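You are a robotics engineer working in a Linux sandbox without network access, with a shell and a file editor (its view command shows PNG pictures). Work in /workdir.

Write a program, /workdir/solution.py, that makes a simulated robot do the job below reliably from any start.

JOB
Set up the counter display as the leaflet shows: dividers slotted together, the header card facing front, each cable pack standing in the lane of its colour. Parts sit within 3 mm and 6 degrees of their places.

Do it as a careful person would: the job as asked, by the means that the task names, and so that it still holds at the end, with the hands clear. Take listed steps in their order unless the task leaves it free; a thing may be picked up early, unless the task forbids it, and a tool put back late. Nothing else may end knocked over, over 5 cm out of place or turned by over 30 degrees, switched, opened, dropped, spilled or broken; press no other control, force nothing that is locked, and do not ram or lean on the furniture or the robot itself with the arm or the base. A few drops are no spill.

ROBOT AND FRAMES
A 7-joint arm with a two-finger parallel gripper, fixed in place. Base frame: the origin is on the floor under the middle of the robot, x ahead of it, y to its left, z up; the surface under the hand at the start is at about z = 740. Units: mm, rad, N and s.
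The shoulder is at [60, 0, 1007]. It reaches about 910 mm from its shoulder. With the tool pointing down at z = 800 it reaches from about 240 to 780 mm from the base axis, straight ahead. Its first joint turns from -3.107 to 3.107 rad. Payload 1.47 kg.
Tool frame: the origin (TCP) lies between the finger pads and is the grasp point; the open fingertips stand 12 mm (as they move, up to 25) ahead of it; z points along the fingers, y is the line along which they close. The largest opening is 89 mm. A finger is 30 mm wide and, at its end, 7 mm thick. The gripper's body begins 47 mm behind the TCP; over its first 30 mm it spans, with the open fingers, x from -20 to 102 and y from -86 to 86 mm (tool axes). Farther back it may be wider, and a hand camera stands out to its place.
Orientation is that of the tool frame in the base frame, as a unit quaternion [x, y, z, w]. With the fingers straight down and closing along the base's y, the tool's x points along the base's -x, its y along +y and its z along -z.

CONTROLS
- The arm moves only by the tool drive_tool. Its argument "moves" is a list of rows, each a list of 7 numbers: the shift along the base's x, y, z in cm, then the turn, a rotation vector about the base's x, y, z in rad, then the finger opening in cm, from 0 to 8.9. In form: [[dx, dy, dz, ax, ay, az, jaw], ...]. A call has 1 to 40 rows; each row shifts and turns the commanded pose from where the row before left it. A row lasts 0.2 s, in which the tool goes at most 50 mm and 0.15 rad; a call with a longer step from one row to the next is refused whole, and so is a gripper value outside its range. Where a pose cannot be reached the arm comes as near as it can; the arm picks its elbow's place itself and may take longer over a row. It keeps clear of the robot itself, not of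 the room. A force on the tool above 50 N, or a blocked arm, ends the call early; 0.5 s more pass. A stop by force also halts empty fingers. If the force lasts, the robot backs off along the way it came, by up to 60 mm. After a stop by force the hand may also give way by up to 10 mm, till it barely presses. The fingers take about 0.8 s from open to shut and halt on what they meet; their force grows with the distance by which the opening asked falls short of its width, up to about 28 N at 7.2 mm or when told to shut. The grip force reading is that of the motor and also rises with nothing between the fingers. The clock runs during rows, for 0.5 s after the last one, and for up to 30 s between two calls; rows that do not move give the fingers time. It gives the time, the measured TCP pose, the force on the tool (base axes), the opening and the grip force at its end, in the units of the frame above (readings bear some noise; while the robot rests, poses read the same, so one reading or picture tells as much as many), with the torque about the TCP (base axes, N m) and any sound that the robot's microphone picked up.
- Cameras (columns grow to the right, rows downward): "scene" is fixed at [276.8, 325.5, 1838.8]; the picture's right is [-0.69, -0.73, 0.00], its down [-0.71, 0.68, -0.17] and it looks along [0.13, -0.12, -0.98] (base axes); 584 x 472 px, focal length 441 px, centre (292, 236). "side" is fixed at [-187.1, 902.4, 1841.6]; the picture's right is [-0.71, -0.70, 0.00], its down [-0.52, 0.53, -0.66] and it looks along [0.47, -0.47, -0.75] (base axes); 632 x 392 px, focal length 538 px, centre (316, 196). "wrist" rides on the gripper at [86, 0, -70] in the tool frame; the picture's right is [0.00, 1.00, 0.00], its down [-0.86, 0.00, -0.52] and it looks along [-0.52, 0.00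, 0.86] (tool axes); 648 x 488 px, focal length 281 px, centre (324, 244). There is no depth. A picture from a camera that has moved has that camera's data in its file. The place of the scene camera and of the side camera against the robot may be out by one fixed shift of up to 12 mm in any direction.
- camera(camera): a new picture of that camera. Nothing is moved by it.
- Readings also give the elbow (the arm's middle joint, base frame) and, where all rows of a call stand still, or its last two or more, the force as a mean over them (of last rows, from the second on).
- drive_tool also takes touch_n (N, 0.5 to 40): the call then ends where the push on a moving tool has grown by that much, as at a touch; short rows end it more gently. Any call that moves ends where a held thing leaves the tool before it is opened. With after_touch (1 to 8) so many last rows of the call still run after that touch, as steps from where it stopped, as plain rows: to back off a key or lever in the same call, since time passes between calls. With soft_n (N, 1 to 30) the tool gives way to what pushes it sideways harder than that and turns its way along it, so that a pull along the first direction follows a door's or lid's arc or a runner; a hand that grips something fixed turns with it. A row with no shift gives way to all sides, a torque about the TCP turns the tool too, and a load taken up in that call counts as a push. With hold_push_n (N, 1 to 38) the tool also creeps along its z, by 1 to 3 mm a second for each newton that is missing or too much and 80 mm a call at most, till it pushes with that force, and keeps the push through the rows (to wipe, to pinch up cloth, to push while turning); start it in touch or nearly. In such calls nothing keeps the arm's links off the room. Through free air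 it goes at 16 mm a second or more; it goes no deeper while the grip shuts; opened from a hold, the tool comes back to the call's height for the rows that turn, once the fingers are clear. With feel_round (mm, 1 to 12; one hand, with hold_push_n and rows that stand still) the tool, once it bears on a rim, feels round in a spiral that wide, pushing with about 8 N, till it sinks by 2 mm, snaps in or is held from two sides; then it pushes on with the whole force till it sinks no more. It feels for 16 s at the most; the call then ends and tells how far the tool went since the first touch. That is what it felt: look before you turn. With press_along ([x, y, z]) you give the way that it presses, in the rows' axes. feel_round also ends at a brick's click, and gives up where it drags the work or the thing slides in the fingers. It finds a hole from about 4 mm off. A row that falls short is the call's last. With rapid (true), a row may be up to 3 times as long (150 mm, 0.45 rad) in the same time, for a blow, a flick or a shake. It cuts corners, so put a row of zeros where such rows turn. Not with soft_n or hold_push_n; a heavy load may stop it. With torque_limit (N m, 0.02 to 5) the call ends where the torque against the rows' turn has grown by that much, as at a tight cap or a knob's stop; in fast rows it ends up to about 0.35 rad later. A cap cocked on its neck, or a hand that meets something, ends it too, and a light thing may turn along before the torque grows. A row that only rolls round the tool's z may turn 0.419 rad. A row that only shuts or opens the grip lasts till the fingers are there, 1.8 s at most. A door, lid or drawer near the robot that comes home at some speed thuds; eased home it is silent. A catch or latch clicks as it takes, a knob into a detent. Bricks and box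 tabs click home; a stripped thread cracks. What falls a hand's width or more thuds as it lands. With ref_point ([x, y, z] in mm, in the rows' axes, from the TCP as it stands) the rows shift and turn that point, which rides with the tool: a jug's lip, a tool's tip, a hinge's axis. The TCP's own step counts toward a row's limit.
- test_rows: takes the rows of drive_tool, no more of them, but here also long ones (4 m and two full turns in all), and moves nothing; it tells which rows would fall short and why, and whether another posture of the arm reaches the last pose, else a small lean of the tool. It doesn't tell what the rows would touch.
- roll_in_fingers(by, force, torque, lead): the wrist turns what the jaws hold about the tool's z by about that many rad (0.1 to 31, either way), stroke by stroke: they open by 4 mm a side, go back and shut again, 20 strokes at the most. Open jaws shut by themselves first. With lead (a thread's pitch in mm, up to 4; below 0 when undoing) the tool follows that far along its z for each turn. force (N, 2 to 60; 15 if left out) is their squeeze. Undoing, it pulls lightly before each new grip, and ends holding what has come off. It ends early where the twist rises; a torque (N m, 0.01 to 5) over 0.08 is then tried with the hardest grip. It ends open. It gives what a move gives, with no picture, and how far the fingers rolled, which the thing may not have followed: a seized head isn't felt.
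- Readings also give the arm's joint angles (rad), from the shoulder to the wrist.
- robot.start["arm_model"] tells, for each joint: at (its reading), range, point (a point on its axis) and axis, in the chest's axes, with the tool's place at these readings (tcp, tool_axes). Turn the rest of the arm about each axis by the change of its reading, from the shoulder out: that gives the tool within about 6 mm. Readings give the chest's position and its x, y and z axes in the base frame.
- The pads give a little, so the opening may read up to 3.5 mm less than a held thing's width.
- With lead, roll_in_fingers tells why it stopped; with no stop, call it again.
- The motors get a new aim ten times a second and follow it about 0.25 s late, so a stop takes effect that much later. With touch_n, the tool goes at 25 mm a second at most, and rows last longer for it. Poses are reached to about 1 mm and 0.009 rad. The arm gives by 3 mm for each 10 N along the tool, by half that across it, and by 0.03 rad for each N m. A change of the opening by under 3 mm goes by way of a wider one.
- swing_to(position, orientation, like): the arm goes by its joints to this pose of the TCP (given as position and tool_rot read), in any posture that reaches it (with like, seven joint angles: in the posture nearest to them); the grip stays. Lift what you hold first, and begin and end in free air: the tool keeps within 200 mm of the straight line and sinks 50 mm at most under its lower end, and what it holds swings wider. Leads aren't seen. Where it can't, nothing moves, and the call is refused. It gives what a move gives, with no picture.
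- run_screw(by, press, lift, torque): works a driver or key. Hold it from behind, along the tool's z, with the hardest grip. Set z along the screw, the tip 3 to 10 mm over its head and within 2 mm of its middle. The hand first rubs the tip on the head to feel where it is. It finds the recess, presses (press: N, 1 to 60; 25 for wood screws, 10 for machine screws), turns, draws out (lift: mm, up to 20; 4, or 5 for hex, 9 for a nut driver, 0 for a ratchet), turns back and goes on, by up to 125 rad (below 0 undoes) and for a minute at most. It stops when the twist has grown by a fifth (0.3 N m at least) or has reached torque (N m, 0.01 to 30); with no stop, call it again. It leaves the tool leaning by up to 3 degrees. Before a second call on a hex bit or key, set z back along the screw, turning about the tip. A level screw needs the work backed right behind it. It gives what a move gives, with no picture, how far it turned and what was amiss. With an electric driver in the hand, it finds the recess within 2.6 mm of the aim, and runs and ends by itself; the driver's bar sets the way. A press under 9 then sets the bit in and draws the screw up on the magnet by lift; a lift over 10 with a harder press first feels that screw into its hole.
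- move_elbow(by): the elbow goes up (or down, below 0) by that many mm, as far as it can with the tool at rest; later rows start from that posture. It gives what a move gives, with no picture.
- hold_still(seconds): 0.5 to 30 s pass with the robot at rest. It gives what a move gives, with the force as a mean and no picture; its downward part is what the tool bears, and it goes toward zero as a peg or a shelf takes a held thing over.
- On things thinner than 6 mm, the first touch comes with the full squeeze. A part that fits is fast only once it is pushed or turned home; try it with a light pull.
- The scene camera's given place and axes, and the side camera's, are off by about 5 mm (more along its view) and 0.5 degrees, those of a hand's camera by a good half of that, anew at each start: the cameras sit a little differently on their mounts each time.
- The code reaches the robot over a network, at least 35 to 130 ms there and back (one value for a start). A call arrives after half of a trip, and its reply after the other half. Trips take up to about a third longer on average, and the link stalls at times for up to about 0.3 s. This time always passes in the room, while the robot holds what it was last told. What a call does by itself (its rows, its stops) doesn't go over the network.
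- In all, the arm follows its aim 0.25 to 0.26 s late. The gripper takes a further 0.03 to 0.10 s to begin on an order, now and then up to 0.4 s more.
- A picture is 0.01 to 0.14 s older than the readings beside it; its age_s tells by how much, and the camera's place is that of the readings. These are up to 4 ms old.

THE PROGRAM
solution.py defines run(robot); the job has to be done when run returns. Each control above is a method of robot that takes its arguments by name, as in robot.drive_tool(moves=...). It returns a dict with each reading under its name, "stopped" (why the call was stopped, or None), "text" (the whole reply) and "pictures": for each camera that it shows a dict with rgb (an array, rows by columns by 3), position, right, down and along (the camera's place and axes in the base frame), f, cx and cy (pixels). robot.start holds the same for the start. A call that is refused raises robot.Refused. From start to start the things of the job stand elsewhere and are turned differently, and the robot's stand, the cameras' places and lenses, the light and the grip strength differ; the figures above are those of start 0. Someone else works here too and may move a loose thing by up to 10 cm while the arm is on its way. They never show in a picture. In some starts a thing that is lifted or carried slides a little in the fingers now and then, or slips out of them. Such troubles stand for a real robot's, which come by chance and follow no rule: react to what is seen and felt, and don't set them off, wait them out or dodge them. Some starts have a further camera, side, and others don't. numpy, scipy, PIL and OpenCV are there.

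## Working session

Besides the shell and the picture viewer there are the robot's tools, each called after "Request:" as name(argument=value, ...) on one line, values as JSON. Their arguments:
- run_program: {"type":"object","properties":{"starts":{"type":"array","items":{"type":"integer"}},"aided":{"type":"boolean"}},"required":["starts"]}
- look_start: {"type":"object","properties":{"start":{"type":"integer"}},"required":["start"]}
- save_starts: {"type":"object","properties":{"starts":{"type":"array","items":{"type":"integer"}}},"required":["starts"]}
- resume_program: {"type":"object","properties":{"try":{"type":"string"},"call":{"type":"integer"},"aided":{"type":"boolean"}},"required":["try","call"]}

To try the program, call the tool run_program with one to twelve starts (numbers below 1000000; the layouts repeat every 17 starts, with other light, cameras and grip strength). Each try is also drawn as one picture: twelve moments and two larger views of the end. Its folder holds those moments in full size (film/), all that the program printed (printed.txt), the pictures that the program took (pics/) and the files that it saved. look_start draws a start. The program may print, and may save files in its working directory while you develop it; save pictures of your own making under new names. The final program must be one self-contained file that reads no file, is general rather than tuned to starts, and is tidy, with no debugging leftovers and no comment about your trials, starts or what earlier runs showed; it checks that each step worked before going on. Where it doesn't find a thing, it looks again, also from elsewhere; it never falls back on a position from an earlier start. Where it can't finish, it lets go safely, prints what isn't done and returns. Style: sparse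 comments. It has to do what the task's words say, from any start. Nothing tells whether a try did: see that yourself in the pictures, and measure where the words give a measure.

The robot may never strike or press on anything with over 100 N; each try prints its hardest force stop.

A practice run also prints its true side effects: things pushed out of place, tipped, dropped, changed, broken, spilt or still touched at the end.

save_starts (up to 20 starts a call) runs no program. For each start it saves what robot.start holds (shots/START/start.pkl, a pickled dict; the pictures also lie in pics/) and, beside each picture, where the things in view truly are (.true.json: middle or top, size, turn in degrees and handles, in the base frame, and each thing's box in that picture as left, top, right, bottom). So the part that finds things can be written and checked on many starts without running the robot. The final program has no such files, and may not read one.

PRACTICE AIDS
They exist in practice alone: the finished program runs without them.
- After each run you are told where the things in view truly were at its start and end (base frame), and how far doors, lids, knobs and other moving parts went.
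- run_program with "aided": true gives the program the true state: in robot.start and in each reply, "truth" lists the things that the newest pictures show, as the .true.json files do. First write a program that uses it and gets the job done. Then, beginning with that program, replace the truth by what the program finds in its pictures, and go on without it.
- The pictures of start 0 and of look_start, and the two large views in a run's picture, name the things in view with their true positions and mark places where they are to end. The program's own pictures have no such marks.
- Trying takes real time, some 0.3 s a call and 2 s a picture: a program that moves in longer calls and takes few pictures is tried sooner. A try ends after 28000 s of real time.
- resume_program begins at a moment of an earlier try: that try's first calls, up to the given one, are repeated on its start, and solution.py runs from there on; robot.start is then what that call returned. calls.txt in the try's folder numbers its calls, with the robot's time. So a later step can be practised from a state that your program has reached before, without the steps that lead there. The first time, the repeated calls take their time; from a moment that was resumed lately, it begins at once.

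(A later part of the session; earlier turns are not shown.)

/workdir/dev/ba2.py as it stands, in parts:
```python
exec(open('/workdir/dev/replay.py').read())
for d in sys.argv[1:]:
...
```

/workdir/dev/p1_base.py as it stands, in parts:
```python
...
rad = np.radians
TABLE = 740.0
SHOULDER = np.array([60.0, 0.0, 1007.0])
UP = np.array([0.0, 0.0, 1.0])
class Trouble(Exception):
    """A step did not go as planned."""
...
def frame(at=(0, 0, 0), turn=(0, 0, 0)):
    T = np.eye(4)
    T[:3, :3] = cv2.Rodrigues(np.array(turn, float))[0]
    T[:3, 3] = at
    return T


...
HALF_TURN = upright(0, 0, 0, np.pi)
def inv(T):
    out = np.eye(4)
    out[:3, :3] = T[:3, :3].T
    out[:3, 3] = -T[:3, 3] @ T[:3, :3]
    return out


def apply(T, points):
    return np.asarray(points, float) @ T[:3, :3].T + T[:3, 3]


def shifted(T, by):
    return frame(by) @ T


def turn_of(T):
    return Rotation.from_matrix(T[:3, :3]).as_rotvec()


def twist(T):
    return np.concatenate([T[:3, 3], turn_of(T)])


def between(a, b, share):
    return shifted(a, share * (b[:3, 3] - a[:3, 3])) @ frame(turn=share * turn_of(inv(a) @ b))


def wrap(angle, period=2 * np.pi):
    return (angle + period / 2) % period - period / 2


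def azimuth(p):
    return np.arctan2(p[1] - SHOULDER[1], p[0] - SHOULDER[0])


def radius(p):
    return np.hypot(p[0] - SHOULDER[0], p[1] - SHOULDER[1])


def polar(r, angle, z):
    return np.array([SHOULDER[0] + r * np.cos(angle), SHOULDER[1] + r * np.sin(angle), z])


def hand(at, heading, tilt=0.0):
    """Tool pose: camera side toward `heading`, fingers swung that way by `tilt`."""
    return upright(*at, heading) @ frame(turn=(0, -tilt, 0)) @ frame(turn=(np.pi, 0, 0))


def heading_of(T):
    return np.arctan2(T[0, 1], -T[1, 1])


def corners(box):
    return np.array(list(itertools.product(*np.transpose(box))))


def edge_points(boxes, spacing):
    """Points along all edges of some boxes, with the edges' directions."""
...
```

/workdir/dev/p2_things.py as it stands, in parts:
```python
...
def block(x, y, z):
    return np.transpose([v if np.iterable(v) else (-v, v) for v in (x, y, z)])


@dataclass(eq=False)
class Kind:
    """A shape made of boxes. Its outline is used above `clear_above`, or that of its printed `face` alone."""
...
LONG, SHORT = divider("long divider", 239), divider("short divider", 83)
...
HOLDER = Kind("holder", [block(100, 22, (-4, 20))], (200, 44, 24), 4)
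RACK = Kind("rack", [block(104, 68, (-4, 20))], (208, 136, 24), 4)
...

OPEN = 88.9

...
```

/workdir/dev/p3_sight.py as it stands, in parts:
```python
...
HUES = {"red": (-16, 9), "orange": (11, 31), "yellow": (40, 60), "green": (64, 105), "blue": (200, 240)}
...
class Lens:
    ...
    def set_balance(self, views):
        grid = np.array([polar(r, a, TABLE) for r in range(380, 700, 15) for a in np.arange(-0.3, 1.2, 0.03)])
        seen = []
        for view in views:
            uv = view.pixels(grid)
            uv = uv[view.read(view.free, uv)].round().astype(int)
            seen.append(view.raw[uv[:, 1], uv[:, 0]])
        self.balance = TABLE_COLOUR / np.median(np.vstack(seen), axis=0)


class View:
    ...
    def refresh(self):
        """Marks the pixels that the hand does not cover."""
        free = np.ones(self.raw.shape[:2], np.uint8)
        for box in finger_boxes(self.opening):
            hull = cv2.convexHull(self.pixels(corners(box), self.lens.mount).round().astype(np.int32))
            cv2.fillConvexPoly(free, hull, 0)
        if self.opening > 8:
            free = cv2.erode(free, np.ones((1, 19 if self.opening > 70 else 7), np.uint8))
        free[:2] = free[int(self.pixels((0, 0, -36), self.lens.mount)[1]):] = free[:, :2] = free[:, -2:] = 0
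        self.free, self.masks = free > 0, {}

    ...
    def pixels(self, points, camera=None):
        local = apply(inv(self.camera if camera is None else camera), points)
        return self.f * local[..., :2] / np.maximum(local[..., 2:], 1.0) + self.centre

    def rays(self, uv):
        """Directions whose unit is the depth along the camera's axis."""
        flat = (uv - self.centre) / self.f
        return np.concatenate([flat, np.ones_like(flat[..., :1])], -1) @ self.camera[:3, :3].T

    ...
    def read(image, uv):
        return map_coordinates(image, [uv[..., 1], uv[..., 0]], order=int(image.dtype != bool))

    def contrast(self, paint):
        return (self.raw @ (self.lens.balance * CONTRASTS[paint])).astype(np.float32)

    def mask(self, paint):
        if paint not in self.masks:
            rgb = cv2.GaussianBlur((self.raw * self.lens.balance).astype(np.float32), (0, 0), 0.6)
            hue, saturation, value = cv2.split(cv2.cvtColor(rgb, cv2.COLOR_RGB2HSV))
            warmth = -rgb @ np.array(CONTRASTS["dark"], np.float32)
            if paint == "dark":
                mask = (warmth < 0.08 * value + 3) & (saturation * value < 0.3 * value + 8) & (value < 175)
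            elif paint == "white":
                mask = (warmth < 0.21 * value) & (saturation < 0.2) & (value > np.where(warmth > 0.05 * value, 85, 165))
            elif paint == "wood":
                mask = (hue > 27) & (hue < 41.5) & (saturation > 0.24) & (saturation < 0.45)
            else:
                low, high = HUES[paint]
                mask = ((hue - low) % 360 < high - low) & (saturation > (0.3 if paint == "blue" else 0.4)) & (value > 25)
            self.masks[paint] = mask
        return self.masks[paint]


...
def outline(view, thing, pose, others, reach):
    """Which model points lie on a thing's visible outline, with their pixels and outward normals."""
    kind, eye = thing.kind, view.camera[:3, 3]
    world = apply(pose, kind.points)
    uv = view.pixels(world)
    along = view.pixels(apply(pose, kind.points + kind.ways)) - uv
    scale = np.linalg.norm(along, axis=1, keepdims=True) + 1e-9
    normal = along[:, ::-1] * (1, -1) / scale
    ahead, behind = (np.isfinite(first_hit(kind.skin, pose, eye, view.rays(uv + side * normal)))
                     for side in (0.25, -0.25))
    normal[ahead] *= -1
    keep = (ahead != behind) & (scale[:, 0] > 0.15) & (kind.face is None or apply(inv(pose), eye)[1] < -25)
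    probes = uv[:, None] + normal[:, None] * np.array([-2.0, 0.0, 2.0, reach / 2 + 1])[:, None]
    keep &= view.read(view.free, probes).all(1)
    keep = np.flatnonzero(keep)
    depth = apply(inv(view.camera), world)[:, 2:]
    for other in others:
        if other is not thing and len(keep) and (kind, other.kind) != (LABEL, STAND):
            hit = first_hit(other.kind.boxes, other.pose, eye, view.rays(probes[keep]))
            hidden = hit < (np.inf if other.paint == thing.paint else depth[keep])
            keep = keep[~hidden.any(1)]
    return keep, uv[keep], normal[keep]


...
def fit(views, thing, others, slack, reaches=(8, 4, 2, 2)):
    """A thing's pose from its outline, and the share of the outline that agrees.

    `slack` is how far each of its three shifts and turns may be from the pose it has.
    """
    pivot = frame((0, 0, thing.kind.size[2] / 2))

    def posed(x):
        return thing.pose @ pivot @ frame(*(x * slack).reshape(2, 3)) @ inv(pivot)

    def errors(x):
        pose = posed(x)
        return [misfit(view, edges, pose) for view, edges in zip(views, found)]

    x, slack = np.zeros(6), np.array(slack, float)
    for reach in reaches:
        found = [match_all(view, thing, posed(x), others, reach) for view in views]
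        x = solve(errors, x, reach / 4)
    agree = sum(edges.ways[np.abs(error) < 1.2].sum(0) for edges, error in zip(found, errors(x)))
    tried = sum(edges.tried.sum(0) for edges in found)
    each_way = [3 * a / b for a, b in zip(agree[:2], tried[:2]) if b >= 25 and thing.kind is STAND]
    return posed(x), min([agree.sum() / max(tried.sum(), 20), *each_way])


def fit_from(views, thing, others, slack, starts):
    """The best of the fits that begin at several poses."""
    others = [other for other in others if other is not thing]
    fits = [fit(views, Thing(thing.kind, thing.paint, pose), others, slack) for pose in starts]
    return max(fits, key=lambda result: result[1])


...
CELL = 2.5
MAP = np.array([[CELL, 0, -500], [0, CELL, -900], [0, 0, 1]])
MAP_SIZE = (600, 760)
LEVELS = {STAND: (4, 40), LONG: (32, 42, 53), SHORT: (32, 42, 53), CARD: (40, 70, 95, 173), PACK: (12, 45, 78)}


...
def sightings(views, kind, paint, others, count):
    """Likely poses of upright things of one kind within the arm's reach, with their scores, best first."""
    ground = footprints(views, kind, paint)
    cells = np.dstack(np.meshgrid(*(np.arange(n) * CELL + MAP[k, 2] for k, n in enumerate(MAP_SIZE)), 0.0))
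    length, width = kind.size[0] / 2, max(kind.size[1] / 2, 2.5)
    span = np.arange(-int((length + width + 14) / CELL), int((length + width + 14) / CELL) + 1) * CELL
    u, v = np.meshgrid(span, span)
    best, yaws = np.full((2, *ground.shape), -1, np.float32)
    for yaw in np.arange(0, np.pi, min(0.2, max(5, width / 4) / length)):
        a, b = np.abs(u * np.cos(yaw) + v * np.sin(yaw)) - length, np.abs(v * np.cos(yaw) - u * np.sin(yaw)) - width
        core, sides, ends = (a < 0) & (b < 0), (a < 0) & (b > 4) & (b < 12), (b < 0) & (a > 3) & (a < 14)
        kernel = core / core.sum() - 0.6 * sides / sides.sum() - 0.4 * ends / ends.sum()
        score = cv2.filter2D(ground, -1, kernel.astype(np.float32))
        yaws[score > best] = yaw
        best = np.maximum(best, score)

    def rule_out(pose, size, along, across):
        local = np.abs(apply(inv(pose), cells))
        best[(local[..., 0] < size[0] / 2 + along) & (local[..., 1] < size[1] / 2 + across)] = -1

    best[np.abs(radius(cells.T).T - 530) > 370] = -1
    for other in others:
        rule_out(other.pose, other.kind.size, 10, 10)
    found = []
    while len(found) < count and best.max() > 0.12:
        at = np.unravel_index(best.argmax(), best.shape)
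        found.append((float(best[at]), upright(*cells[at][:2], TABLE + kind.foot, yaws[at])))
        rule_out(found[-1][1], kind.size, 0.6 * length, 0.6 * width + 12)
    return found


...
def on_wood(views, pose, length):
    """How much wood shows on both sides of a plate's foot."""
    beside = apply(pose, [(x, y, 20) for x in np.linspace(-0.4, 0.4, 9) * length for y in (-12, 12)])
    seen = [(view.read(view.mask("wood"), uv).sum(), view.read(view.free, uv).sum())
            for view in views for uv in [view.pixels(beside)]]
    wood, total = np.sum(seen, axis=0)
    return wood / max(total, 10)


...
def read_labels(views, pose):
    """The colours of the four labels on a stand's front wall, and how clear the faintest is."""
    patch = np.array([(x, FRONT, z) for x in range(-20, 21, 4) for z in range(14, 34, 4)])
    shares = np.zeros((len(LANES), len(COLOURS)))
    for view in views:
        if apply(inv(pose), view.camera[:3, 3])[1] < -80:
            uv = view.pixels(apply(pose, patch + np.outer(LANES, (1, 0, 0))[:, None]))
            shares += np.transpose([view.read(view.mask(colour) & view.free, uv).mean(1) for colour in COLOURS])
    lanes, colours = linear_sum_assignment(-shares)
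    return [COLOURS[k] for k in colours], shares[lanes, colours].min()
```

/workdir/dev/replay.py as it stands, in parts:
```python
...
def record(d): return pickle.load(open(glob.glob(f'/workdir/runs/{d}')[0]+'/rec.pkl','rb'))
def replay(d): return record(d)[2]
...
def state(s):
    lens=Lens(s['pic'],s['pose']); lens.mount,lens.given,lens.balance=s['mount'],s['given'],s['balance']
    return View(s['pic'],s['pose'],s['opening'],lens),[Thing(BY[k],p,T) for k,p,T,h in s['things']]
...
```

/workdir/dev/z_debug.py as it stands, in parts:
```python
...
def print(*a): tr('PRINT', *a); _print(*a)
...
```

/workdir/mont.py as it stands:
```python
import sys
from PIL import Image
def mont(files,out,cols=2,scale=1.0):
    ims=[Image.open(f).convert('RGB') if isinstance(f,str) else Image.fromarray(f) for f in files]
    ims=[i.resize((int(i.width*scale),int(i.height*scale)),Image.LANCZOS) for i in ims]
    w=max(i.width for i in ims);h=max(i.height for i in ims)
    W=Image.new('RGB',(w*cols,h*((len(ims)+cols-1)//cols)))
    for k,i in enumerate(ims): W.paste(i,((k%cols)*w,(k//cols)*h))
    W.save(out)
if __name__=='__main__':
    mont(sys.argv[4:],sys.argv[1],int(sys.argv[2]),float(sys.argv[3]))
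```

View /tmp/a.png

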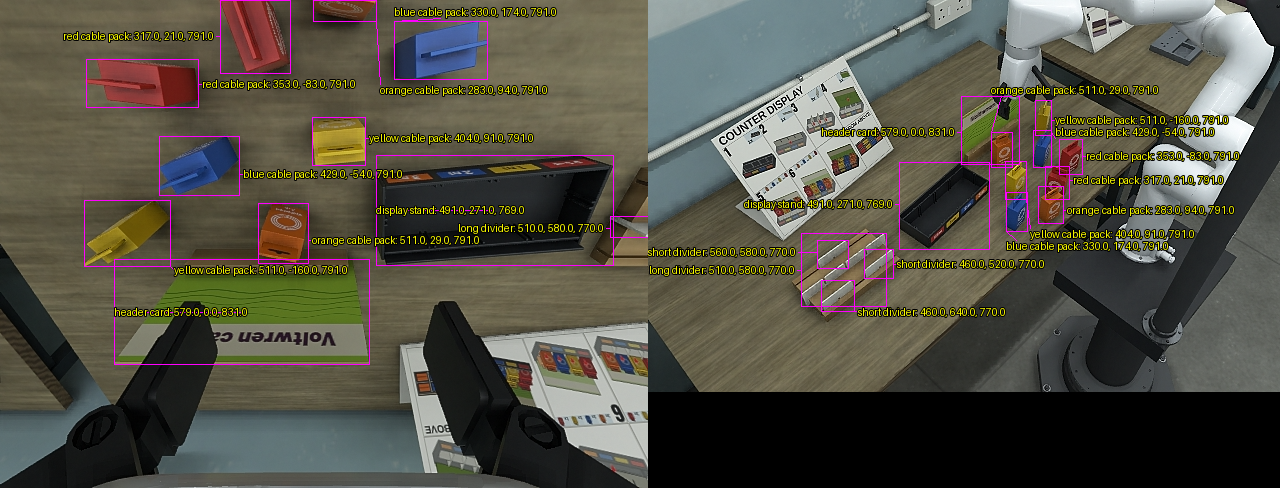

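```bash
cd /workdir
python - <<'E'
exec(open('/workdir/dev/replay.py').read())
SN=replay('013_start49'); ks=sorted(SN)
k1=[k for k in ks if len(SN[k]['things'])>15][0]; print(k1,[k for k in ks if k1<=k<240])
def ortho(v,T,xs,ys,res,plane='xy',c=0):
    X,Y=np.meshgrid(np.arange(*xs,res),np.arange(*ys,res)[::-1]); P=np.dstack([X,Y,X*0+c] if plane=='xy' else [X,X*0+c,Y])
    uv=v.pixels(apply(T,P)).astype(np.float32); im=cv2.remap(v.raw,uv[...,0],uv[...,1],cv2.INTER_CUBIC)
    for x in range(int(np.ceil(xs[0]/10))*10,int(xs[1]),10):
        j=int((x-xs[0])/res); im[:(14 if x%50==0 else 6),j]=(255,0,255)
    for y in range(int(np.ceil(ys[0]/10))*10,int(ys[1]),10):
        i=im.shape[0]-1-int((y-ys[0])/res); im[i,:(14 if y%50==0 else 6)]=(255,0,255)
    return im
_,th=state(SN[k1]); R=[t for t in th if t.kind is RACK][0]; H=[t for t in th if t.kind is HOLDER][0]
ap=[k for k in ks if k>k1 and not any(t[3] for t in SN[k]['things'])]; print(ap[:12])
ims=[ortho(state(SN[k])[0],R.pose,(-130,130),(-85,85),.4,c=20) for k in (ap[0],ap[3],ap[4],ap[5])]
ims.append(cv2.copyMakeBorder(ortho(state(SN[ap[0]])[0],R.pose,(-130,130),(-10,60),.4,'xz'),0,250,0,0,0))
S=[t for t in state(SN[ap[3]])[1] if t.kind is SHORT]; v=state(SN[ap[3]])[0]; s=min(S,key=lambda t:np.linalg.norm(t.middle-v.tool[:3,3]))
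ims.append(cv2.copyMakeBorder(ortho(v,s.pose,(-130,130),(-10,60),.4,'xz'),0,250,0,0,0))
mont(ims,'/tmp/a.png',2,1)
E
```

```text
45 [45, 49, 56, 58, 83, 87, 91, 99, 101, 129, 136, 138, 164, 171, 173, 202, 206, 210, 217, 219]
[49, 83, 87, 91, 129, 164, 202, 206, 210, 248, 253, 257]
```

View /tmp/a.png

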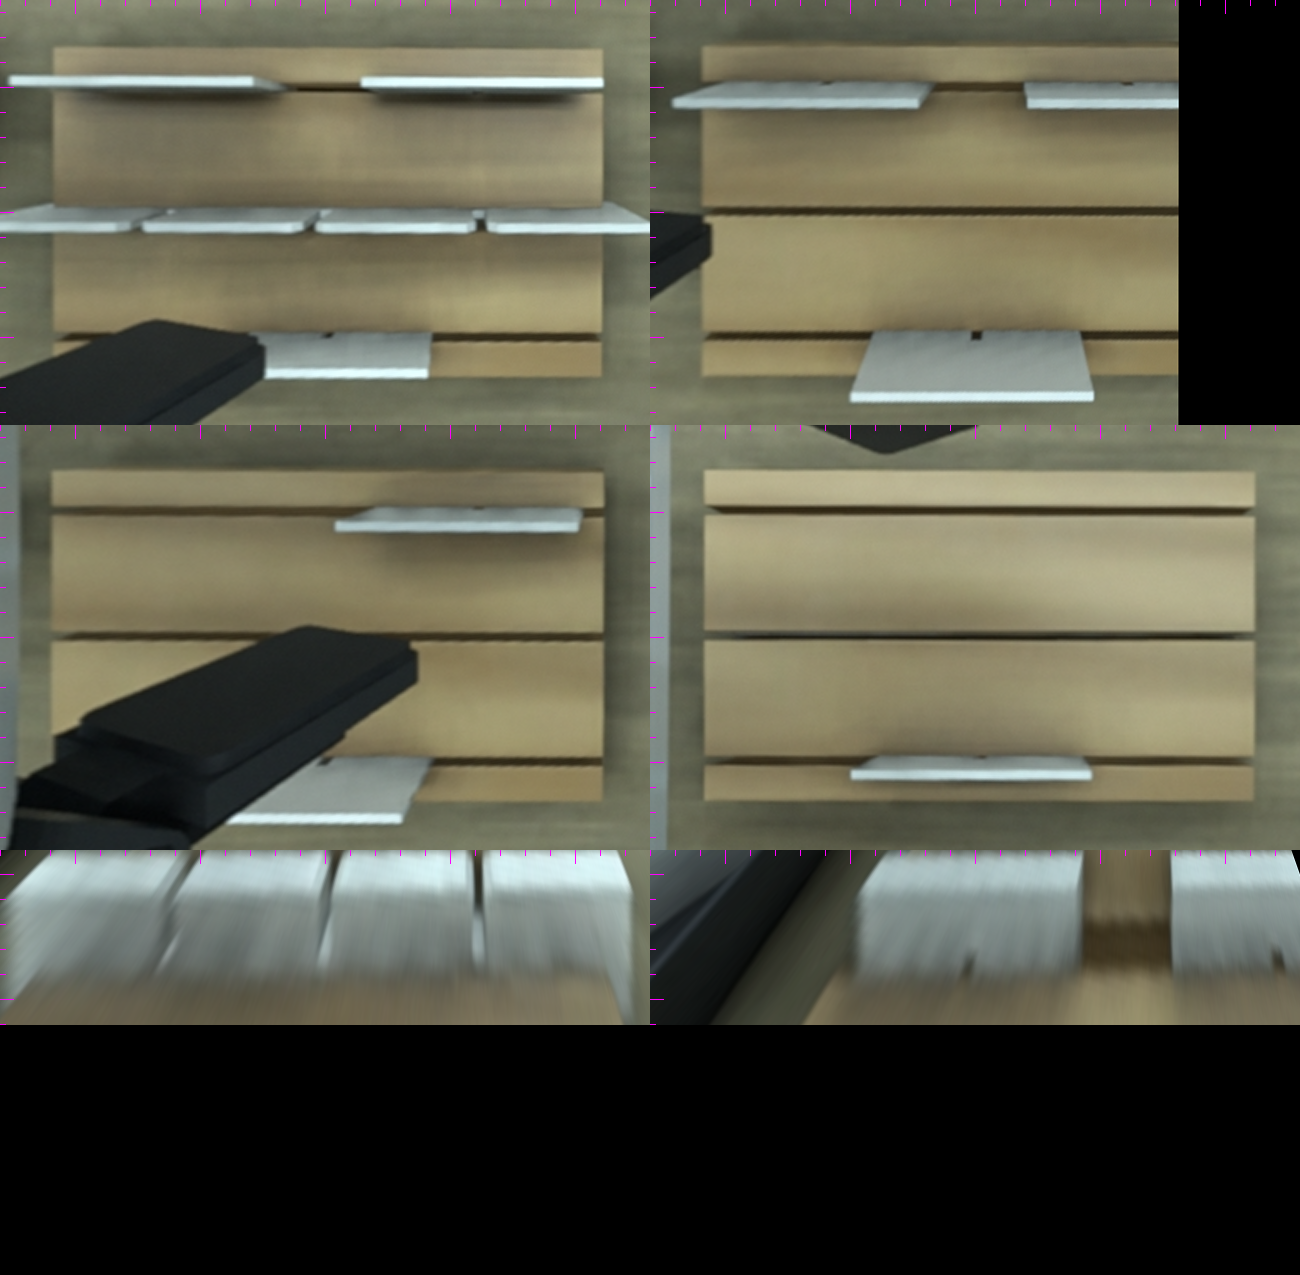

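```bash
cd /workdir && cp -r dev dev_013 && grep -n "feel_round" dev/e*.py | cut -c1-260; grep -hE -A1 "PLAN" runs/013_start{28,49,19,33}/trace.txt | grep fit | awk '{print $3,$4,$5,$6}' | awk '{for(i=1;i<=NF;i++) if($i ~ /^[01]\.[0-9][0-9]$/){print $1,$i; break}}' | sort | awk '{a[$1]=a[$1]" "$2} END{for(k in a) print k,a[k]}'
python - <<'E'
exec(open('/workdir/dev/replay.py').read())
ims=[]
for d in ('013_start19','013_start28','013_start33','013_start34','013_start44','013_start49'):
    SN=replay(d); ks=sorted(SN); k1=[k for k in ks if len(SN[k]['things'])>15][0]; lens=state(SN[k1])[0].lens
    g=np.dstack([*np.meshgrid(np.arange(-400,1000,5.),np.arange(-800,1000,5.)),np.full((360,280),TABLE)]); bare=np.zeros(g.shape[:2],bool); seen=bare.copy()
    for k in ks:
        if k<=k1:
            v,_=state(SN[k]); v.lens=lens; v.refresh()
            h,s,val=cv2.split(cv2.cvtColor(cv2.GaussianBlur((v.raw*lens.balance).astype(np.float32),(0,0),1.5),cv2.COLOR_RGB2HSV))
            m=(h>36)&(h<62)&(s>.14)&(s<.34)&v.free
            bare|=v.read(m,v.pixels(g)); seen|=v.read(v.free,v.pixels(g))
    ims.append(np.dstack([bare*155+seen*100]*3).astype(np.uint8))
mont(ims,'/tmp/a.png',6,1)
E
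```

```text
dev/e7.py:71:                a.take(robot.drive_tool(moves=[[0, 0, 0, 0, 0, 0, a.jaw / 10]] * 2, hold_push_n=8, feel_round=3, press_along=[0, 0, -1])); a.aim = a.pose
orange  0.71 0.75 0.77 0.80 0.82 0.82 0.85 0.85 0.88 0.96 0.96 0.97 0.99
red  0.75 0.84 0.85 0.86 0.86 0.88 0.90 0.90 0.90 0.91 0.91 0.92 0.92 0.92 0.92 0.93 0.94 0.94 0.95 0.95 0.96 0.97 0.97 0.98 0.98 1.00
yellow  0.51 0.54 0.57 0.60 0.69 0.77 0.80 0.81 0.86 0.86 0.86 0.94 0.98
short  0.96 0.96 0.96 0.98 0.98 0.98 0.98 0.98 0.98 1.00 1.00 1.00
long  0.95 0.95 0.96 0.96
header  0.76 0.76 0.77 0.77
blue  0.45 0.80 0.96 0.98 0.99 0.99 1.00 1.00
```

View /tmp/a.png

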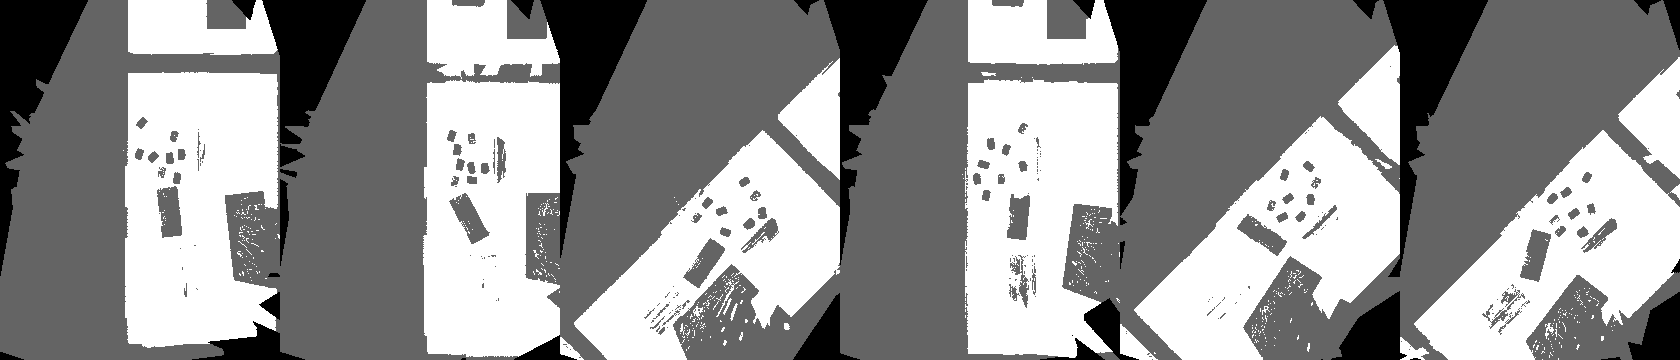

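```bash
cd /workdir && python - <<'E'
import re
p='dev/p2_things.py'; s=open(p).read()
a=s.index('@dataclass(eq=False)\nclass Kind'); b=s.index('OPEN = 88.9')
s=s[:a]+'''def grid(*axes):
    return np.array(list(itertools.product(*axes)), float)


@dataclass(eq=False)
class Kind:
    """A shape made of boxes.

    Upright, its outline is used above `clear_above`; with a printed `face`, that alone is used.
    `marks` are points off its paint, which tell its top from its foot.
    """
    name: str
    boxes: np.ndarray
    size: tuple
    foot: float
    face: np.ndarray = None
    clear_above: float = -1.0
    marks: np.ndarray = None

    def __post_init__(self):
        self.boxes = np.array(self.boxes, float)
        self.skin = self.boxes if self.face is None else self.face[None]
        self.points, self.ways = edge_points(self.skin, 3.0)
        self.hull = np.vstack([edge_points(self.boxes, 6.0)[0], *map(corners, self.boxes)])
        self.pivot = frame((0, 0, self.size[2] / 2))

    def lowest(self, pose):
        return apply(pose, self.hull)[:, 2].min()


def divider(name, length, slots):
    return Kind(name, [block(length / 2, 1.5, (0, 52))], (length, 3, 52), 4, clear_above=10, marks=slots)


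STAND = Kind("stand", [block(123.5, 49.9, (0, 4)), block(123.5, (-50, -47), (0, 45.2)),
                       block((-123.5, -120.5), (-50, 49.85), (0, 45.2)), block((120.5, 123.5), (-50, 49.85), (0, 45.2)),
                       block(123.5, (39, 42), (0, 45.2)), block(123.5, (47, 49.85), (0, 56.4))],
             (247, 100, 45), 0, clear_above=30)
LONG = divider("long divider", 239, grid((-60, 0, 60), [0], range(30, 51, 2)))
SHORT = divider("short divider", 83, grid([0], [0], range(2, 23)))
CARD = Kind("header card", [block(119.5, 1.5, (0, 175))], (239, 3, 175), 4,
            face=block(118.8, (-1.5, -1.4), (0, 175)), marks=grid(range(-110, 111, 10), [-1.5], (135, 150)))
LABEL = Kind("label", [block(25.6, 0.05, (13.3, 37.2))], (51, 0, 37), 0, face=block(25.6, 0.05, (13.3, 37.2)))
PACK = Kind("cable pack", [block(23.65, 14.7, (0.2, 79.1)), block(19.9, 1.1, (79.1, 101.7))], (48, 30, 102), 0)
HOLDER = Kind("holder", [block(100, 22, (-4, 20))], (200, 44, 24), 4)
RACK = Kind("rack", [block(110, 66, (-4, 20))], (220, 132, 24), 4)
PARTS = (LONG, SHORT, CARD, PACK)
RESTS = {LONG: RACK, CARD: HOLDER}
GROOVES = {RACK: (-50, 0, 50), HOLDER: (0,)}
COLOURS = ("red", "yellow", "blue", "orange")
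FLOOR, FRONT, MIDLINE, CARD_SLOT = 4.0, -50.4, -4.0, 44.3
CROSSINGS, LANES, ROWS = (0, -60, 60), (-90, -30, 30, 90), (18.0, -26.0)


@dataclass(eq=False)
class Thing:
    kind: Kind
    paint: str
    pose: np.ndarray
    riders: tuple = ()
    checked: bool = False

    def move(self, pose):
        for rider in self.riders:
            rider.pose = pose @ inv(self.pose) @ rider.pose
        self.pose = pose

    @property
    def middle(self):
        return (self.pose @ self.kind.pivot)[:3, 3]

    @property
    def hull(self):
        return apply(self.pose, self.kind.hull)

    @property
    def standing(self):
        return self.pose[2, 2] > np.cos(rad(4))

    @property
    def front(self):
        """The heading that its front faces."""
        return np.arctan2(-self.pose[1, 1], -self.pose[0, 1])

    def gap(self, points):
        return gap(self.kind.boxes, self.pose, points)

    def __str__(self):
        return f"{self.paint} {self.kind.name}" if self.kind is PACK else self.kind.name


'''+s[b:]
open(p,'w').write(s)

p='dev/p3_sight.py'; s=open(p).read()
s=s.replace('''        grid = np.array([polar(r, a, TABLE) for r in range(380, 700, 15) for a in np.arange(-0.3, 1.2, 0.03)])
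        seen = []
        for view in views:
            uv = view.pixels(grid)''','''        ground = np.array([polar(r, a, TABLE) for r in range(380, 700, 15) for a in np.arange(-0.3, 1.2, 0.03)])
        seen = []
        for view in views:
            uv = view.pixels(ground)''')
s=s.replace('''            hull = cv2.convexHull(self.pixels(corners(box), self.lens.mount).round().astype(np.int32))
            cv2.fillConvexPoly(free, hull, 0)
''','''            self.cover(free, apply(self.tool, corners(box)), 0)
''')
s=s.replace('''    def rays(self, uv):''','''    def cover(self, image, points, value):
        cv2.fillConvexPoly(image, cv2.convexHull(self.pixels(points).round().astype(np.int32)), value)

    def rays(self, uv):''')
s=s.replace('''            elif paint == "wood":
''','''            elif paint == "table":
                mask = (hue > 36) & (hue < 62) & (saturation > 0.15) & (saturation < 0.34)
            elif paint == "wood":
''')
s=s.replace('''    probes = uv[:, None] + normal''','''    keep &= (kind.points[:, 2] > kind.clear_above) | (pose[2, 2] < 0.95)
    probes = uv[:, None] + normal''')
s=s.replace('''    pivot = frame((0, 0, thing.kind.size[2] / 2))

    def posed(x):''','''    pivot = thing.kind.pivot

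    def posed(x):''')
s=s.replace('''    patch = np.array([(x, FRONT, z) for x in range(-20, 21, 4) for z in range(14, 34, 4)])''','''    patch = grid(range(-20, 21, 4), [FRONT], range(16, 36, 4))''')
s=s.replace('''    beside = apply(pose, [(x, y, 20) for x in np.linspace(-0.4, 0.4, 9) * length for y in (-12, 12)])''','''    beside = apply(pose, grid(np.linspace(-0.4, 0.4, 9) * length, (-12, 12), [20]))''')
s=s.replace('''MAP_SIZE = (600, 760)
''','''MAP_SIZE = (600, 760)
CELLS = np.dstack(np.meshgrid(*(np.arange(n) * CELL + MAP[k, 2] for k, n in enumerate(MAP_SIZE)), TABLE))
''')
s=s.replace('''    cells = np.dstack(np.meshgrid(*(np.arange(n) * CELL + MAP[k, 2] for k, n in enumerate(MAP_SIZE)), 0.0))
''','')
s=s.replace('apply(inv(pose), cells)','apply(inv(pose), CELLS)').replace('radius(cells.T)','radius(CELLS.T)').replace('*cells[at][:2]','*CELLS[at][:2]')
s=s.rstrip()+'''


class Table:
    """A map of the table top: how far each cell is from its edge, and how high unknown things may stand."""

    def __init__(self, views, things):
        def disc(size):
            return cv2.getStructuringElement(cv2.MORPH_ELLIPSE, (size, size))

        bare = np.any([view.read(view.mask("table") & view.free, view.pixels(CELLS)) for view in views], axis=0)
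        for thing in things:
            bare |= (np.abs(apply(inv(thing.pose), CELLS)[..., :2]) < np.array(thing.kind.size[:2]) / 2 + 12).all(-1)
        bare = cv2.morphologyEx(cv2.medianBlur(bare.astype(np.uint8), 9), cv2.MORPH_OPEN, disc(17))
        regions = cv2.connectedComponents(bare)[1]
        top = (regions == self.read(regions, things[0].middle)).astype(np.uint8)
        whole = cv2.fillConvexPoly(np.zeros_like(top), cv2.convexHull(cv2.findNonZero(top)), 1)
        unknown = cv2.morphologyEx(whole - top, cv2.MORPH_OPEN, disc(41))
        self.room = CELL * cv2.distanceTransform(cv2.morphologyEx(top, cv2.MORPH_CLOSE, disc(25)), cv2.DIST_L2, 3)
        self.relief = TABLE + np.minimum(2.2 * CELL * cv2.distanceTransform(unknown, cv2.DIST_L2, 3), 270)

    @staticmethod
    def read(image, points):
        cell = np.clip((points[..., :2] - MAP[:2, 2]) / CELL, 0, np.array(MAP_SIZE) - 1).round().astype(int)
        return image[cell[..., 1], cell[..., 0]]

    def gap(self, points):
        return (points[:, 2] - self.read(self.relief, points)).min()

    def points(self, spacing, room):
        return CELLS[::spacing, ::spacing][self.room[::spacing, ::spacing] > room]


def measure(views, thing, others):
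    """Fits a thing that should be near the pose it has; one with a level face stays level."""
    upward = np.abs(thing.pose[2, :3])
    slack = np.array([3, 3, 3, 0.03, 0.03, 0.03])
    if upward.max() > np.cos(rad(4)):
        slack = np.concatenate([4 - 3.7 * upward.round(), 0.06 * upward.round()])
        if thing.kind.foot and upward[1] < 0.5:
            slack[3:] += 0.015 * (1 - upward.round()) * (1, 0, 1)
    return fit(views, thing, others, slack)


def settled(kind, pose):
    """The pose with a face lying on the table, a floor or a rack if it is nearly that; else the pose itself."""
    axis = pose[:3, np.abs(pose[2, :3]).argmax()]
    middle = pose @ kind.pivot
    level = frame(middle[:3, 3], np.cross(axis * np.sign(axis[2]), UP)) @ frame(-middle[:3, 3]) @ pose
    low = kind.lowest(level) - TABLE
    level = shifted(level, min((0, FLOOR, 24), key=lambda height: abs(height - low)) * UP - low * UP)
    return level if np.abs(apply(level - pose, kind.hull)[:, 2]).max() < 3 else pose


def clues(view, thing, others):
    """How far each pixel is from paint of the thing that no other explains, and where it may be hidden."""
    hidden, explained = np.zeros((2, *view.free.shape), np.uint8)
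    for other in others:
        alike = other.paint == thing.paint or (thing.paint == "white" and other.paint in HUES)
        for box in other.kind.boxes:
            view.cover(explained if alike else hidden, apply(other.pose, corners(box)), 1)
    explained = cv2.dilate(explained, np.ones((5, 5), np.uint8)) > 0
    own = cv2.morphologyEx(view.mask(thing.paint).astype(np.uint8), cv2.MORPH_CLOSE, np.ones((7, 7), np.uint8))
    distance = cv2.distanceTransform((~((own > 0) & view.free & ~explained)).astype(np.uint8), cv2.DIST_L2, 3)
    return distance, (hidden > 0) | explained | np.any([view.mask(colour) for colour in HUES], axis=0)


def locate(views, thing, others, ground):
    """Finds a part in any attitude above some points of the table; gives its pose and how sure that is."""
    kind, chance = thing.kind, np.random.default_rng(0)
    seen = [(view, *clues(view, thing, others)) for view in views]
    probes = kind.points[chance.choice(len(kind.points), 60, replace=False)] - kind.pivot[:3, 3]

    def support(points, blur):
        total = count = 0
        for view, distance, hidden in seen:
            u, v = np.moveaxis(np.clip(view.pixels(points), 0, np.array(hidden.shape[::-1]) - 1).round().astype(int), -1, 0)
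            total = total + view.free[v, u] * np.maximum(1 - distance[v, u] / blur, hidden[v, u] - 1.0)
            count = count + view.free[v, u]
        return total / np.maximum(count, 2.5)

    def placed(middles, turns):
        points = middles[:, None] + probes @ turns.as_matrix().transpose(0, 2, 1)
        lift = np.maximum(TABLE - points[..., 2].min(1), 0)[:, None] * UP
        return middles + lift, points + lift[:, None]

    def anneal(middles, turns):
        for spread in np.geomspace(1, 0.05, 16):
            middles, points = placed(middles, turns)
            best = np.argsort(-support(points, 1.5 + 10 * spread).mean(1))[:25]
            noise = spread * chance.normal(size=(2, 300, 3)) * chance.random((300, 1)) * (np.arange(300) >= 25)[:, None]
            middles = middles[np.resize(best, 300)] + 12 * noise[0]
            turns = Rotation.from_rotvec(20 / kind.size[0] * noise[1]) * turns[np.resize(best, 300)]
        return frame(middles[0], turns[0].as_rotvec()) @ inv(kind.pivot)

    voxels = (ground[:, None] + np.arange(2, 130, 9)[:, None] * UP).reshape(-1, 3)
    votes = support(voxels, 4)
    voxels, found = voxels[votes >= min(0.6 * votes.max(), votes.max())], []
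    for _ in range(6):
        turns = Rotation.from_quat(chance.normal(size=(2500, 4)))
        pose = anneal(voxels[chance.integers(len(voxels), size=2500)], turns)
        starts = [pose, pose @ HALF_TURN] if kind is CARD else [pose]
        pose, share = fit_from(views, thing, others, (4, 4, 4, 0.05, 0.05, 0.05), starts)
        found.append((pose, np.sqrt(share * max(support(apply(pose @ kind.pivot, probes), 2).mean(), 0))))
        rest = np.linalg.norm(voxels - (pose @ kind.pivot)[:3, 3], axis=1) > kind.size[0] / 2 + 40
        voxels = voxels[rest] if rest.any() and found[-1][1] < 0.3 else voxels
    pose, score = max(found, key=lambda result: result[1])
    if kind.marks is not None:
        flipped = pose @ kind.pivot @ frame(turn=(0, np.pi, 0)) @ inv(kind.pivot)
        pose = min(pose, flipped, key=lambda T: sum(
            view.read(view.contrast(thing.paint), view.pixels(apply(T, kind.marks))).sum() for view in views
            if all(view.read(view.free, view.pixels(apply(way, kind.marks))).all() for way in (pose, flipped))))
    return measure(views, Thing(kind, thing.paint, settled(kind, pose)), others)[0], score


'''
open(p,'w').write(s)
E
cat > dev/p4_arm.py <<'E'
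# Motion: the empty hand swings by the joints at a safe height; parts are carried low, along set paths.

CRUISE = 1075.0


def stretch(T):
    """Shoulder-to-wrist distance that a tool pose needs; the arm has 648 mm."""
    r = apply(T, (0, 0, -247)) - SHOULDER
    along = r @ T[:3, 2]
    return np.hypot(along, np.linalg.norm(r - along * T[:3, 2]) - 76)


def outward(T):
    angle = azimuth(T[:3, 3])
    return np.array([np.cos(angle), np.sin(angle), 0])


def cramp(T):
    """How far the wrist is inside the circle where the elbow swings out behind the robot."""
    return max(290 - radius(apply(T, (0, 0, -247))), 0)


def within_reach(T):
    while stretch(T) > 625 and radius(T[:3, 3]) > 300:
        T = shifted(T, -5 * outward(T))
    return shifted(T, cramp(T) * outward(T))


def way_up(T, height=CRUISE):
    """Poses from T to a height: straight up as far as the arm easily goes, then aslant."""
    while T[2, 3] < min(height, CRUISE - min(2 * cramp(T), 90)) and stretch(shifted(T, 5 * UP)) < 643:
        T = shifted(T, 5 * UP)
    return [T, within_reach(shifted(T, max(height - T[2, 3], 0) * UP))]


def way_out(T):
    """The direction in which the hand leaves a part: upward between the pads, and back if it lies low."""
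    way = UP - T[2, 1] * T[:3, 1] - max(1 + 2.4 * T[2, 2], 0) * T[:3, 2]
    return way / np.linalg.norm(way)


class Chain:
    """The arm's kinematics, to choose postures with the elbow up and the joints off their ends."""

    def __init__(self, start, tool):
        model, chest = start["arm_model"], np.eye(4)
        chest[:3] = np.transpose([*start["chest axes"], start["chest position"]])
        self.tool, self.at, self.range = tool, np.array(model["at"]), np.transpose(model["range"])
        self.points, self.axes = apply(chest, model["point"]), np.array(model["axis"]) @ chest[:3, :3].T

    def links(self, joints):
        moves = [frame(point, axis * angle) @ frame(-point)
                 for point, axis, angle in zip(self.points, self.axes, joints - self.at)]
        return list(itertools.accumulate(moves, np.matmul))

    def forward(self, joints):
        return self.links(joints)[-1] @ self.tool

    def posture(self, goal):
        def errors(q):
            strain = np.maximum(np.abs(q - self.range.mean(0)) - np.ptp(self.range, axis=0) / 2 + 0.4, 0)
            return np.concatenate([twist(inv(goal) @ self.forward(q)) * (1, 1, 1, 300, 300, 300),
                                   (q[2], 0.3 * q[4]), 6 * strain])
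        angle = azimuth(apply(goal, (0, 0, -200)))
        guess = (angle, 0.1, 0, 1.7, 0, 1.3, np.clip(wrap(angle - heading_of(goal)), -2.8, 2.8))
        return least_squares(errors, guess, ftol=1e-4, max_nfev=60).x

    def forearm(self, goal):
        """Points along the forearm's middle with the tool at a pose; None if no sound posture has it there."""
        joints = self.posture(goal)
        links = self.links(joints)
        if (np.abs(twist(inv(goal) @ links[-1] @ self.tool) * (1, 1, 1, 300, 300, 300)).max() > 3 or joints[5] < 0.25
                or (np.abs(joints - self.range.mean(0)) > np.ptp(self.range, axis=0) / 2 - 0.12).any()):
            return None
        return np.linspace(*(apply(links[k], self.points[k]) for k in (3, 5)), 8)


class Arm:
    """`pose` is where the tool is, `aim` where it was last sent."""

    def __init__(self, robot):
        self.robot = robot
        self.take(robot.start)
        self.chain = Chain(robot.start, self.pose)
        self.aim, self.jaw = self.pose, OPEN

    def take(self, reply):
        self.pose = frame(reply["position"], Rotation.from_quat(reply["tool_rot"]).as_rotvec())
        self.force, self.torque = np.array(reply["contact_force"]), np.array(reply["wrist_torque"])
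        self.opening, self.joints = reply["grip_width"], np.array(reply["joint angles"])
        self.stopped = reply["stopped"]
        if self.stopped and "left the tool" in self.stopped:
            self.aim = self.pose
            raise Trouble("the part slipped out")
        return not self.stopped

    def line(self, *goals, step=35.0, **options):
        """Straight moves through some poses; tells whether they ran to their end."""
        poses = [self.aim]
        for goal in goals:
            start, move = poses[-1], twist(inv(poses[-1]) @ goal)
            count = int(np.ceil(max(np.linalg.norm(move[:3]) / step, np.linalg.norm(move[3:]) / 0.1) - 1e-6))
            poses += [between(start, goal, (k + 1) / count) for k in range(count)]
        rows = [[*map(float, (b - a)[:3, 3] / 10), *map(float, turn_of(b @ inv(a))), self.jaw / 10]
                for a, b in zip(poses, poses[1:])]
        self.aim = poses[-1]
        for first in range(0, len(rows), 40):
            if not self.take(self.robot.drive_tool(moves=rows[first:first + 40], **options)):
                self.aim = self.pose
                return False
        if np.linalg.norm((self.pose - self.aim)[:3, 3]) > 8:
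            self.aim = self.pose
            return False
        return True

    def glide(self, *goals, step=35.0):
        """Straight moves through free air."""
        if not self.line(*goals, step=step):
            raise Trouble(f"the arm did not get there ({self.stopped or 'out of reach'})")

    def swing(self, goal):
        start, end = self.joints, self.chain.posture(goal)
        count = int(np.abs((end - start) * (1, 1, 0.7, 1, 0.5, 1, 0.2)).max() // 1.3) + 1
        for k in range(1, count + 1):
            joints = start + (end - start) * k / count
            pose = goal if k == count else self.chain.forward(joints)
            pose = shifted(pose, max(min(goal[2, 3], self.pose[2, 3]) - pose[2, 3], 0) * UP)
            try:
                went = self.take(self.robot.swing_to(
                    position=pose[:3, 3].tolist(), orientation=Rotation.from_matrix(pose[:3, :3]).as_quat().tolist(),
                    like=np.clip(joints, *self.chain.range).tolist()))
            except self.robot.Refused:
                went = self.line(pose)
            self.aim = pose if went else self.pose
            if not went:
                raise Trouble(f"the arm did not get there ({self.stopped or 'out of reach'})")

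    def rise(self):
        if self.aim[2, 3] < CRUISE - 6:
            self.glide(*way_up(self.aim))

    def go(self, goal):
        """To any pose, by way of the safe height."""
        self.rise()
        above, gate = way_up(goal)
        self.swing(gate)
        self.glide(above, goal)

    def route(self, goal, points, level):
        """Poses to above a goal that keep the lowest of some points of the tool at a level."""
        def raised(T):
            return within_reach(shifted(T, (level - apply(T, points)[:, 2].min()) * UP))

        first, last = raised(self.aim), raised(goal)
        joints = np.linspace(self.chain.posture(first), self.chain.posture(last), 9)
        places = np.linspace(*([radius(T[:3, 3]), azimuth(T[:3, 3]), 0] for T in (first, last)), 9)
        across = [raised(frame(polar(*place), turn_of(self.chain.forward(q)))) for q, place in zip(joints, places)]
        return [way_up(self.aim, first[2, 3])[0], first, *across[1:-1], last]

    def nudge(self, goal, gain, **options):
        """Moves by what the readings lack to a goal: fully in height, by a share otherwise."""
        turned = frame(turn=gain * turn_of(goal @ inv(self.pose))) @ self.aim
        turned[:3, 3] = self.aim[:3, 3] + (goal - self.pose)[:3, 3] * (gain, gain, 1)
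        return self.line(turned, **options)

    def trim(self, goal, points, within):
        """Nudges the tool till these points of it are where they would be at the goal."""
        for _ in range(5):
            if np.abs(apply(self.pose, points) - apply(goal, points))[:, :2].max() < within:
                break
            if not self.nudge(goal, 0.8, step=3, touch_n=4):
                break

    def feel_down(self, goal, stride, force, torque):
        """Comes straight down to a pose in short moves; tells whether nothing bore on the tool."""
        rest = self.force, self.torque
        for height in np.arange((self.pose - goal)[2, 3] - stride, -stride, -stride):
            went = self.nudge(shifted(goal, max(height, 0) * UP), 0.5, step=1.5, touch_n=12 if stride < 4 else force)
            if not went or (self.force - rest[0])[2] > force or np.linalg.norm(self.torque - rest[1]) > torque:
                return False
        return True

    def feel_round(self):
        """Bears lightly on a rim and feels round for the opening in it."""
        still = [[0, 0, 0, 0, 0, 0, self.jaw / 10]] * 2
        self.take(self.robot.drive_tool(moves=still, hold_push_n=5, feel_round=4, press_along=[0, 0, -1]))
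        self.aim = self.pose

    def grip(self, opening):
        self.jaw = float(opening)
        self.take(self.robot.drive_tool(moves=[[0, 0, 0, 0, 0, 0, self.jaw / 10]]))


E
python - <<'E'
exec(open('/workdir/dev/replay.py').read())
start,LOG,SN=record('013_start28')
T=frame(start['position'],Rotation.from_quat(start['tool_rot']).as_rotvec()); c=Chain(start,T)
print(c.points,c.axes,sep='\n'); print(T[:3,3], start['elbow'])
g=hand((500,0,800),0,0); print(c.posture(g)); print(c.forearm(g))
E
```

```text
[[  60.2    -0.08 1007.1 ]
 [  60.2    -0.08 1007.1 ]
 [  18.85 -119.09 1271.6 ]
 [  63.74  -97.47 1288.4 ]
 [ 359.76   90.34 1269.8 ]
 [ 359.76   90.34 1269.8 ]
 [ 421.15  135.27 1172.8 ]]
[[ 0.    0.    1.  ]
 [-0.94  0.33  0.  ]
 [-0.14 -0.41  0.9 ]
 [-0.5   0.82  0.29]
 [ 0.78  0.57 -0.26]
 [-0.59  0.81  0.  ]
 [ 0.    0.   -1.  ]]
[ 421.   135.3 1022.9] [63.2, -95.6, 1288.2]
[-0.    0.19 -0.    2.35 -0.    0.6  -0.  ]
[[ 166.1    -0.02 1285.33]
 [ 202.91   -0.02 1251.27]
 [ 239.72   -0.01 1217.21]
 [ 276.54   -0.01 1183.15]
 [ 313.35   -0.01 1149.08]
 [ 350.16   -0.   1115.02]
 [ 386.98    0.   1080.96]
 [ 423.79    0.01 1046.9 ]]
```

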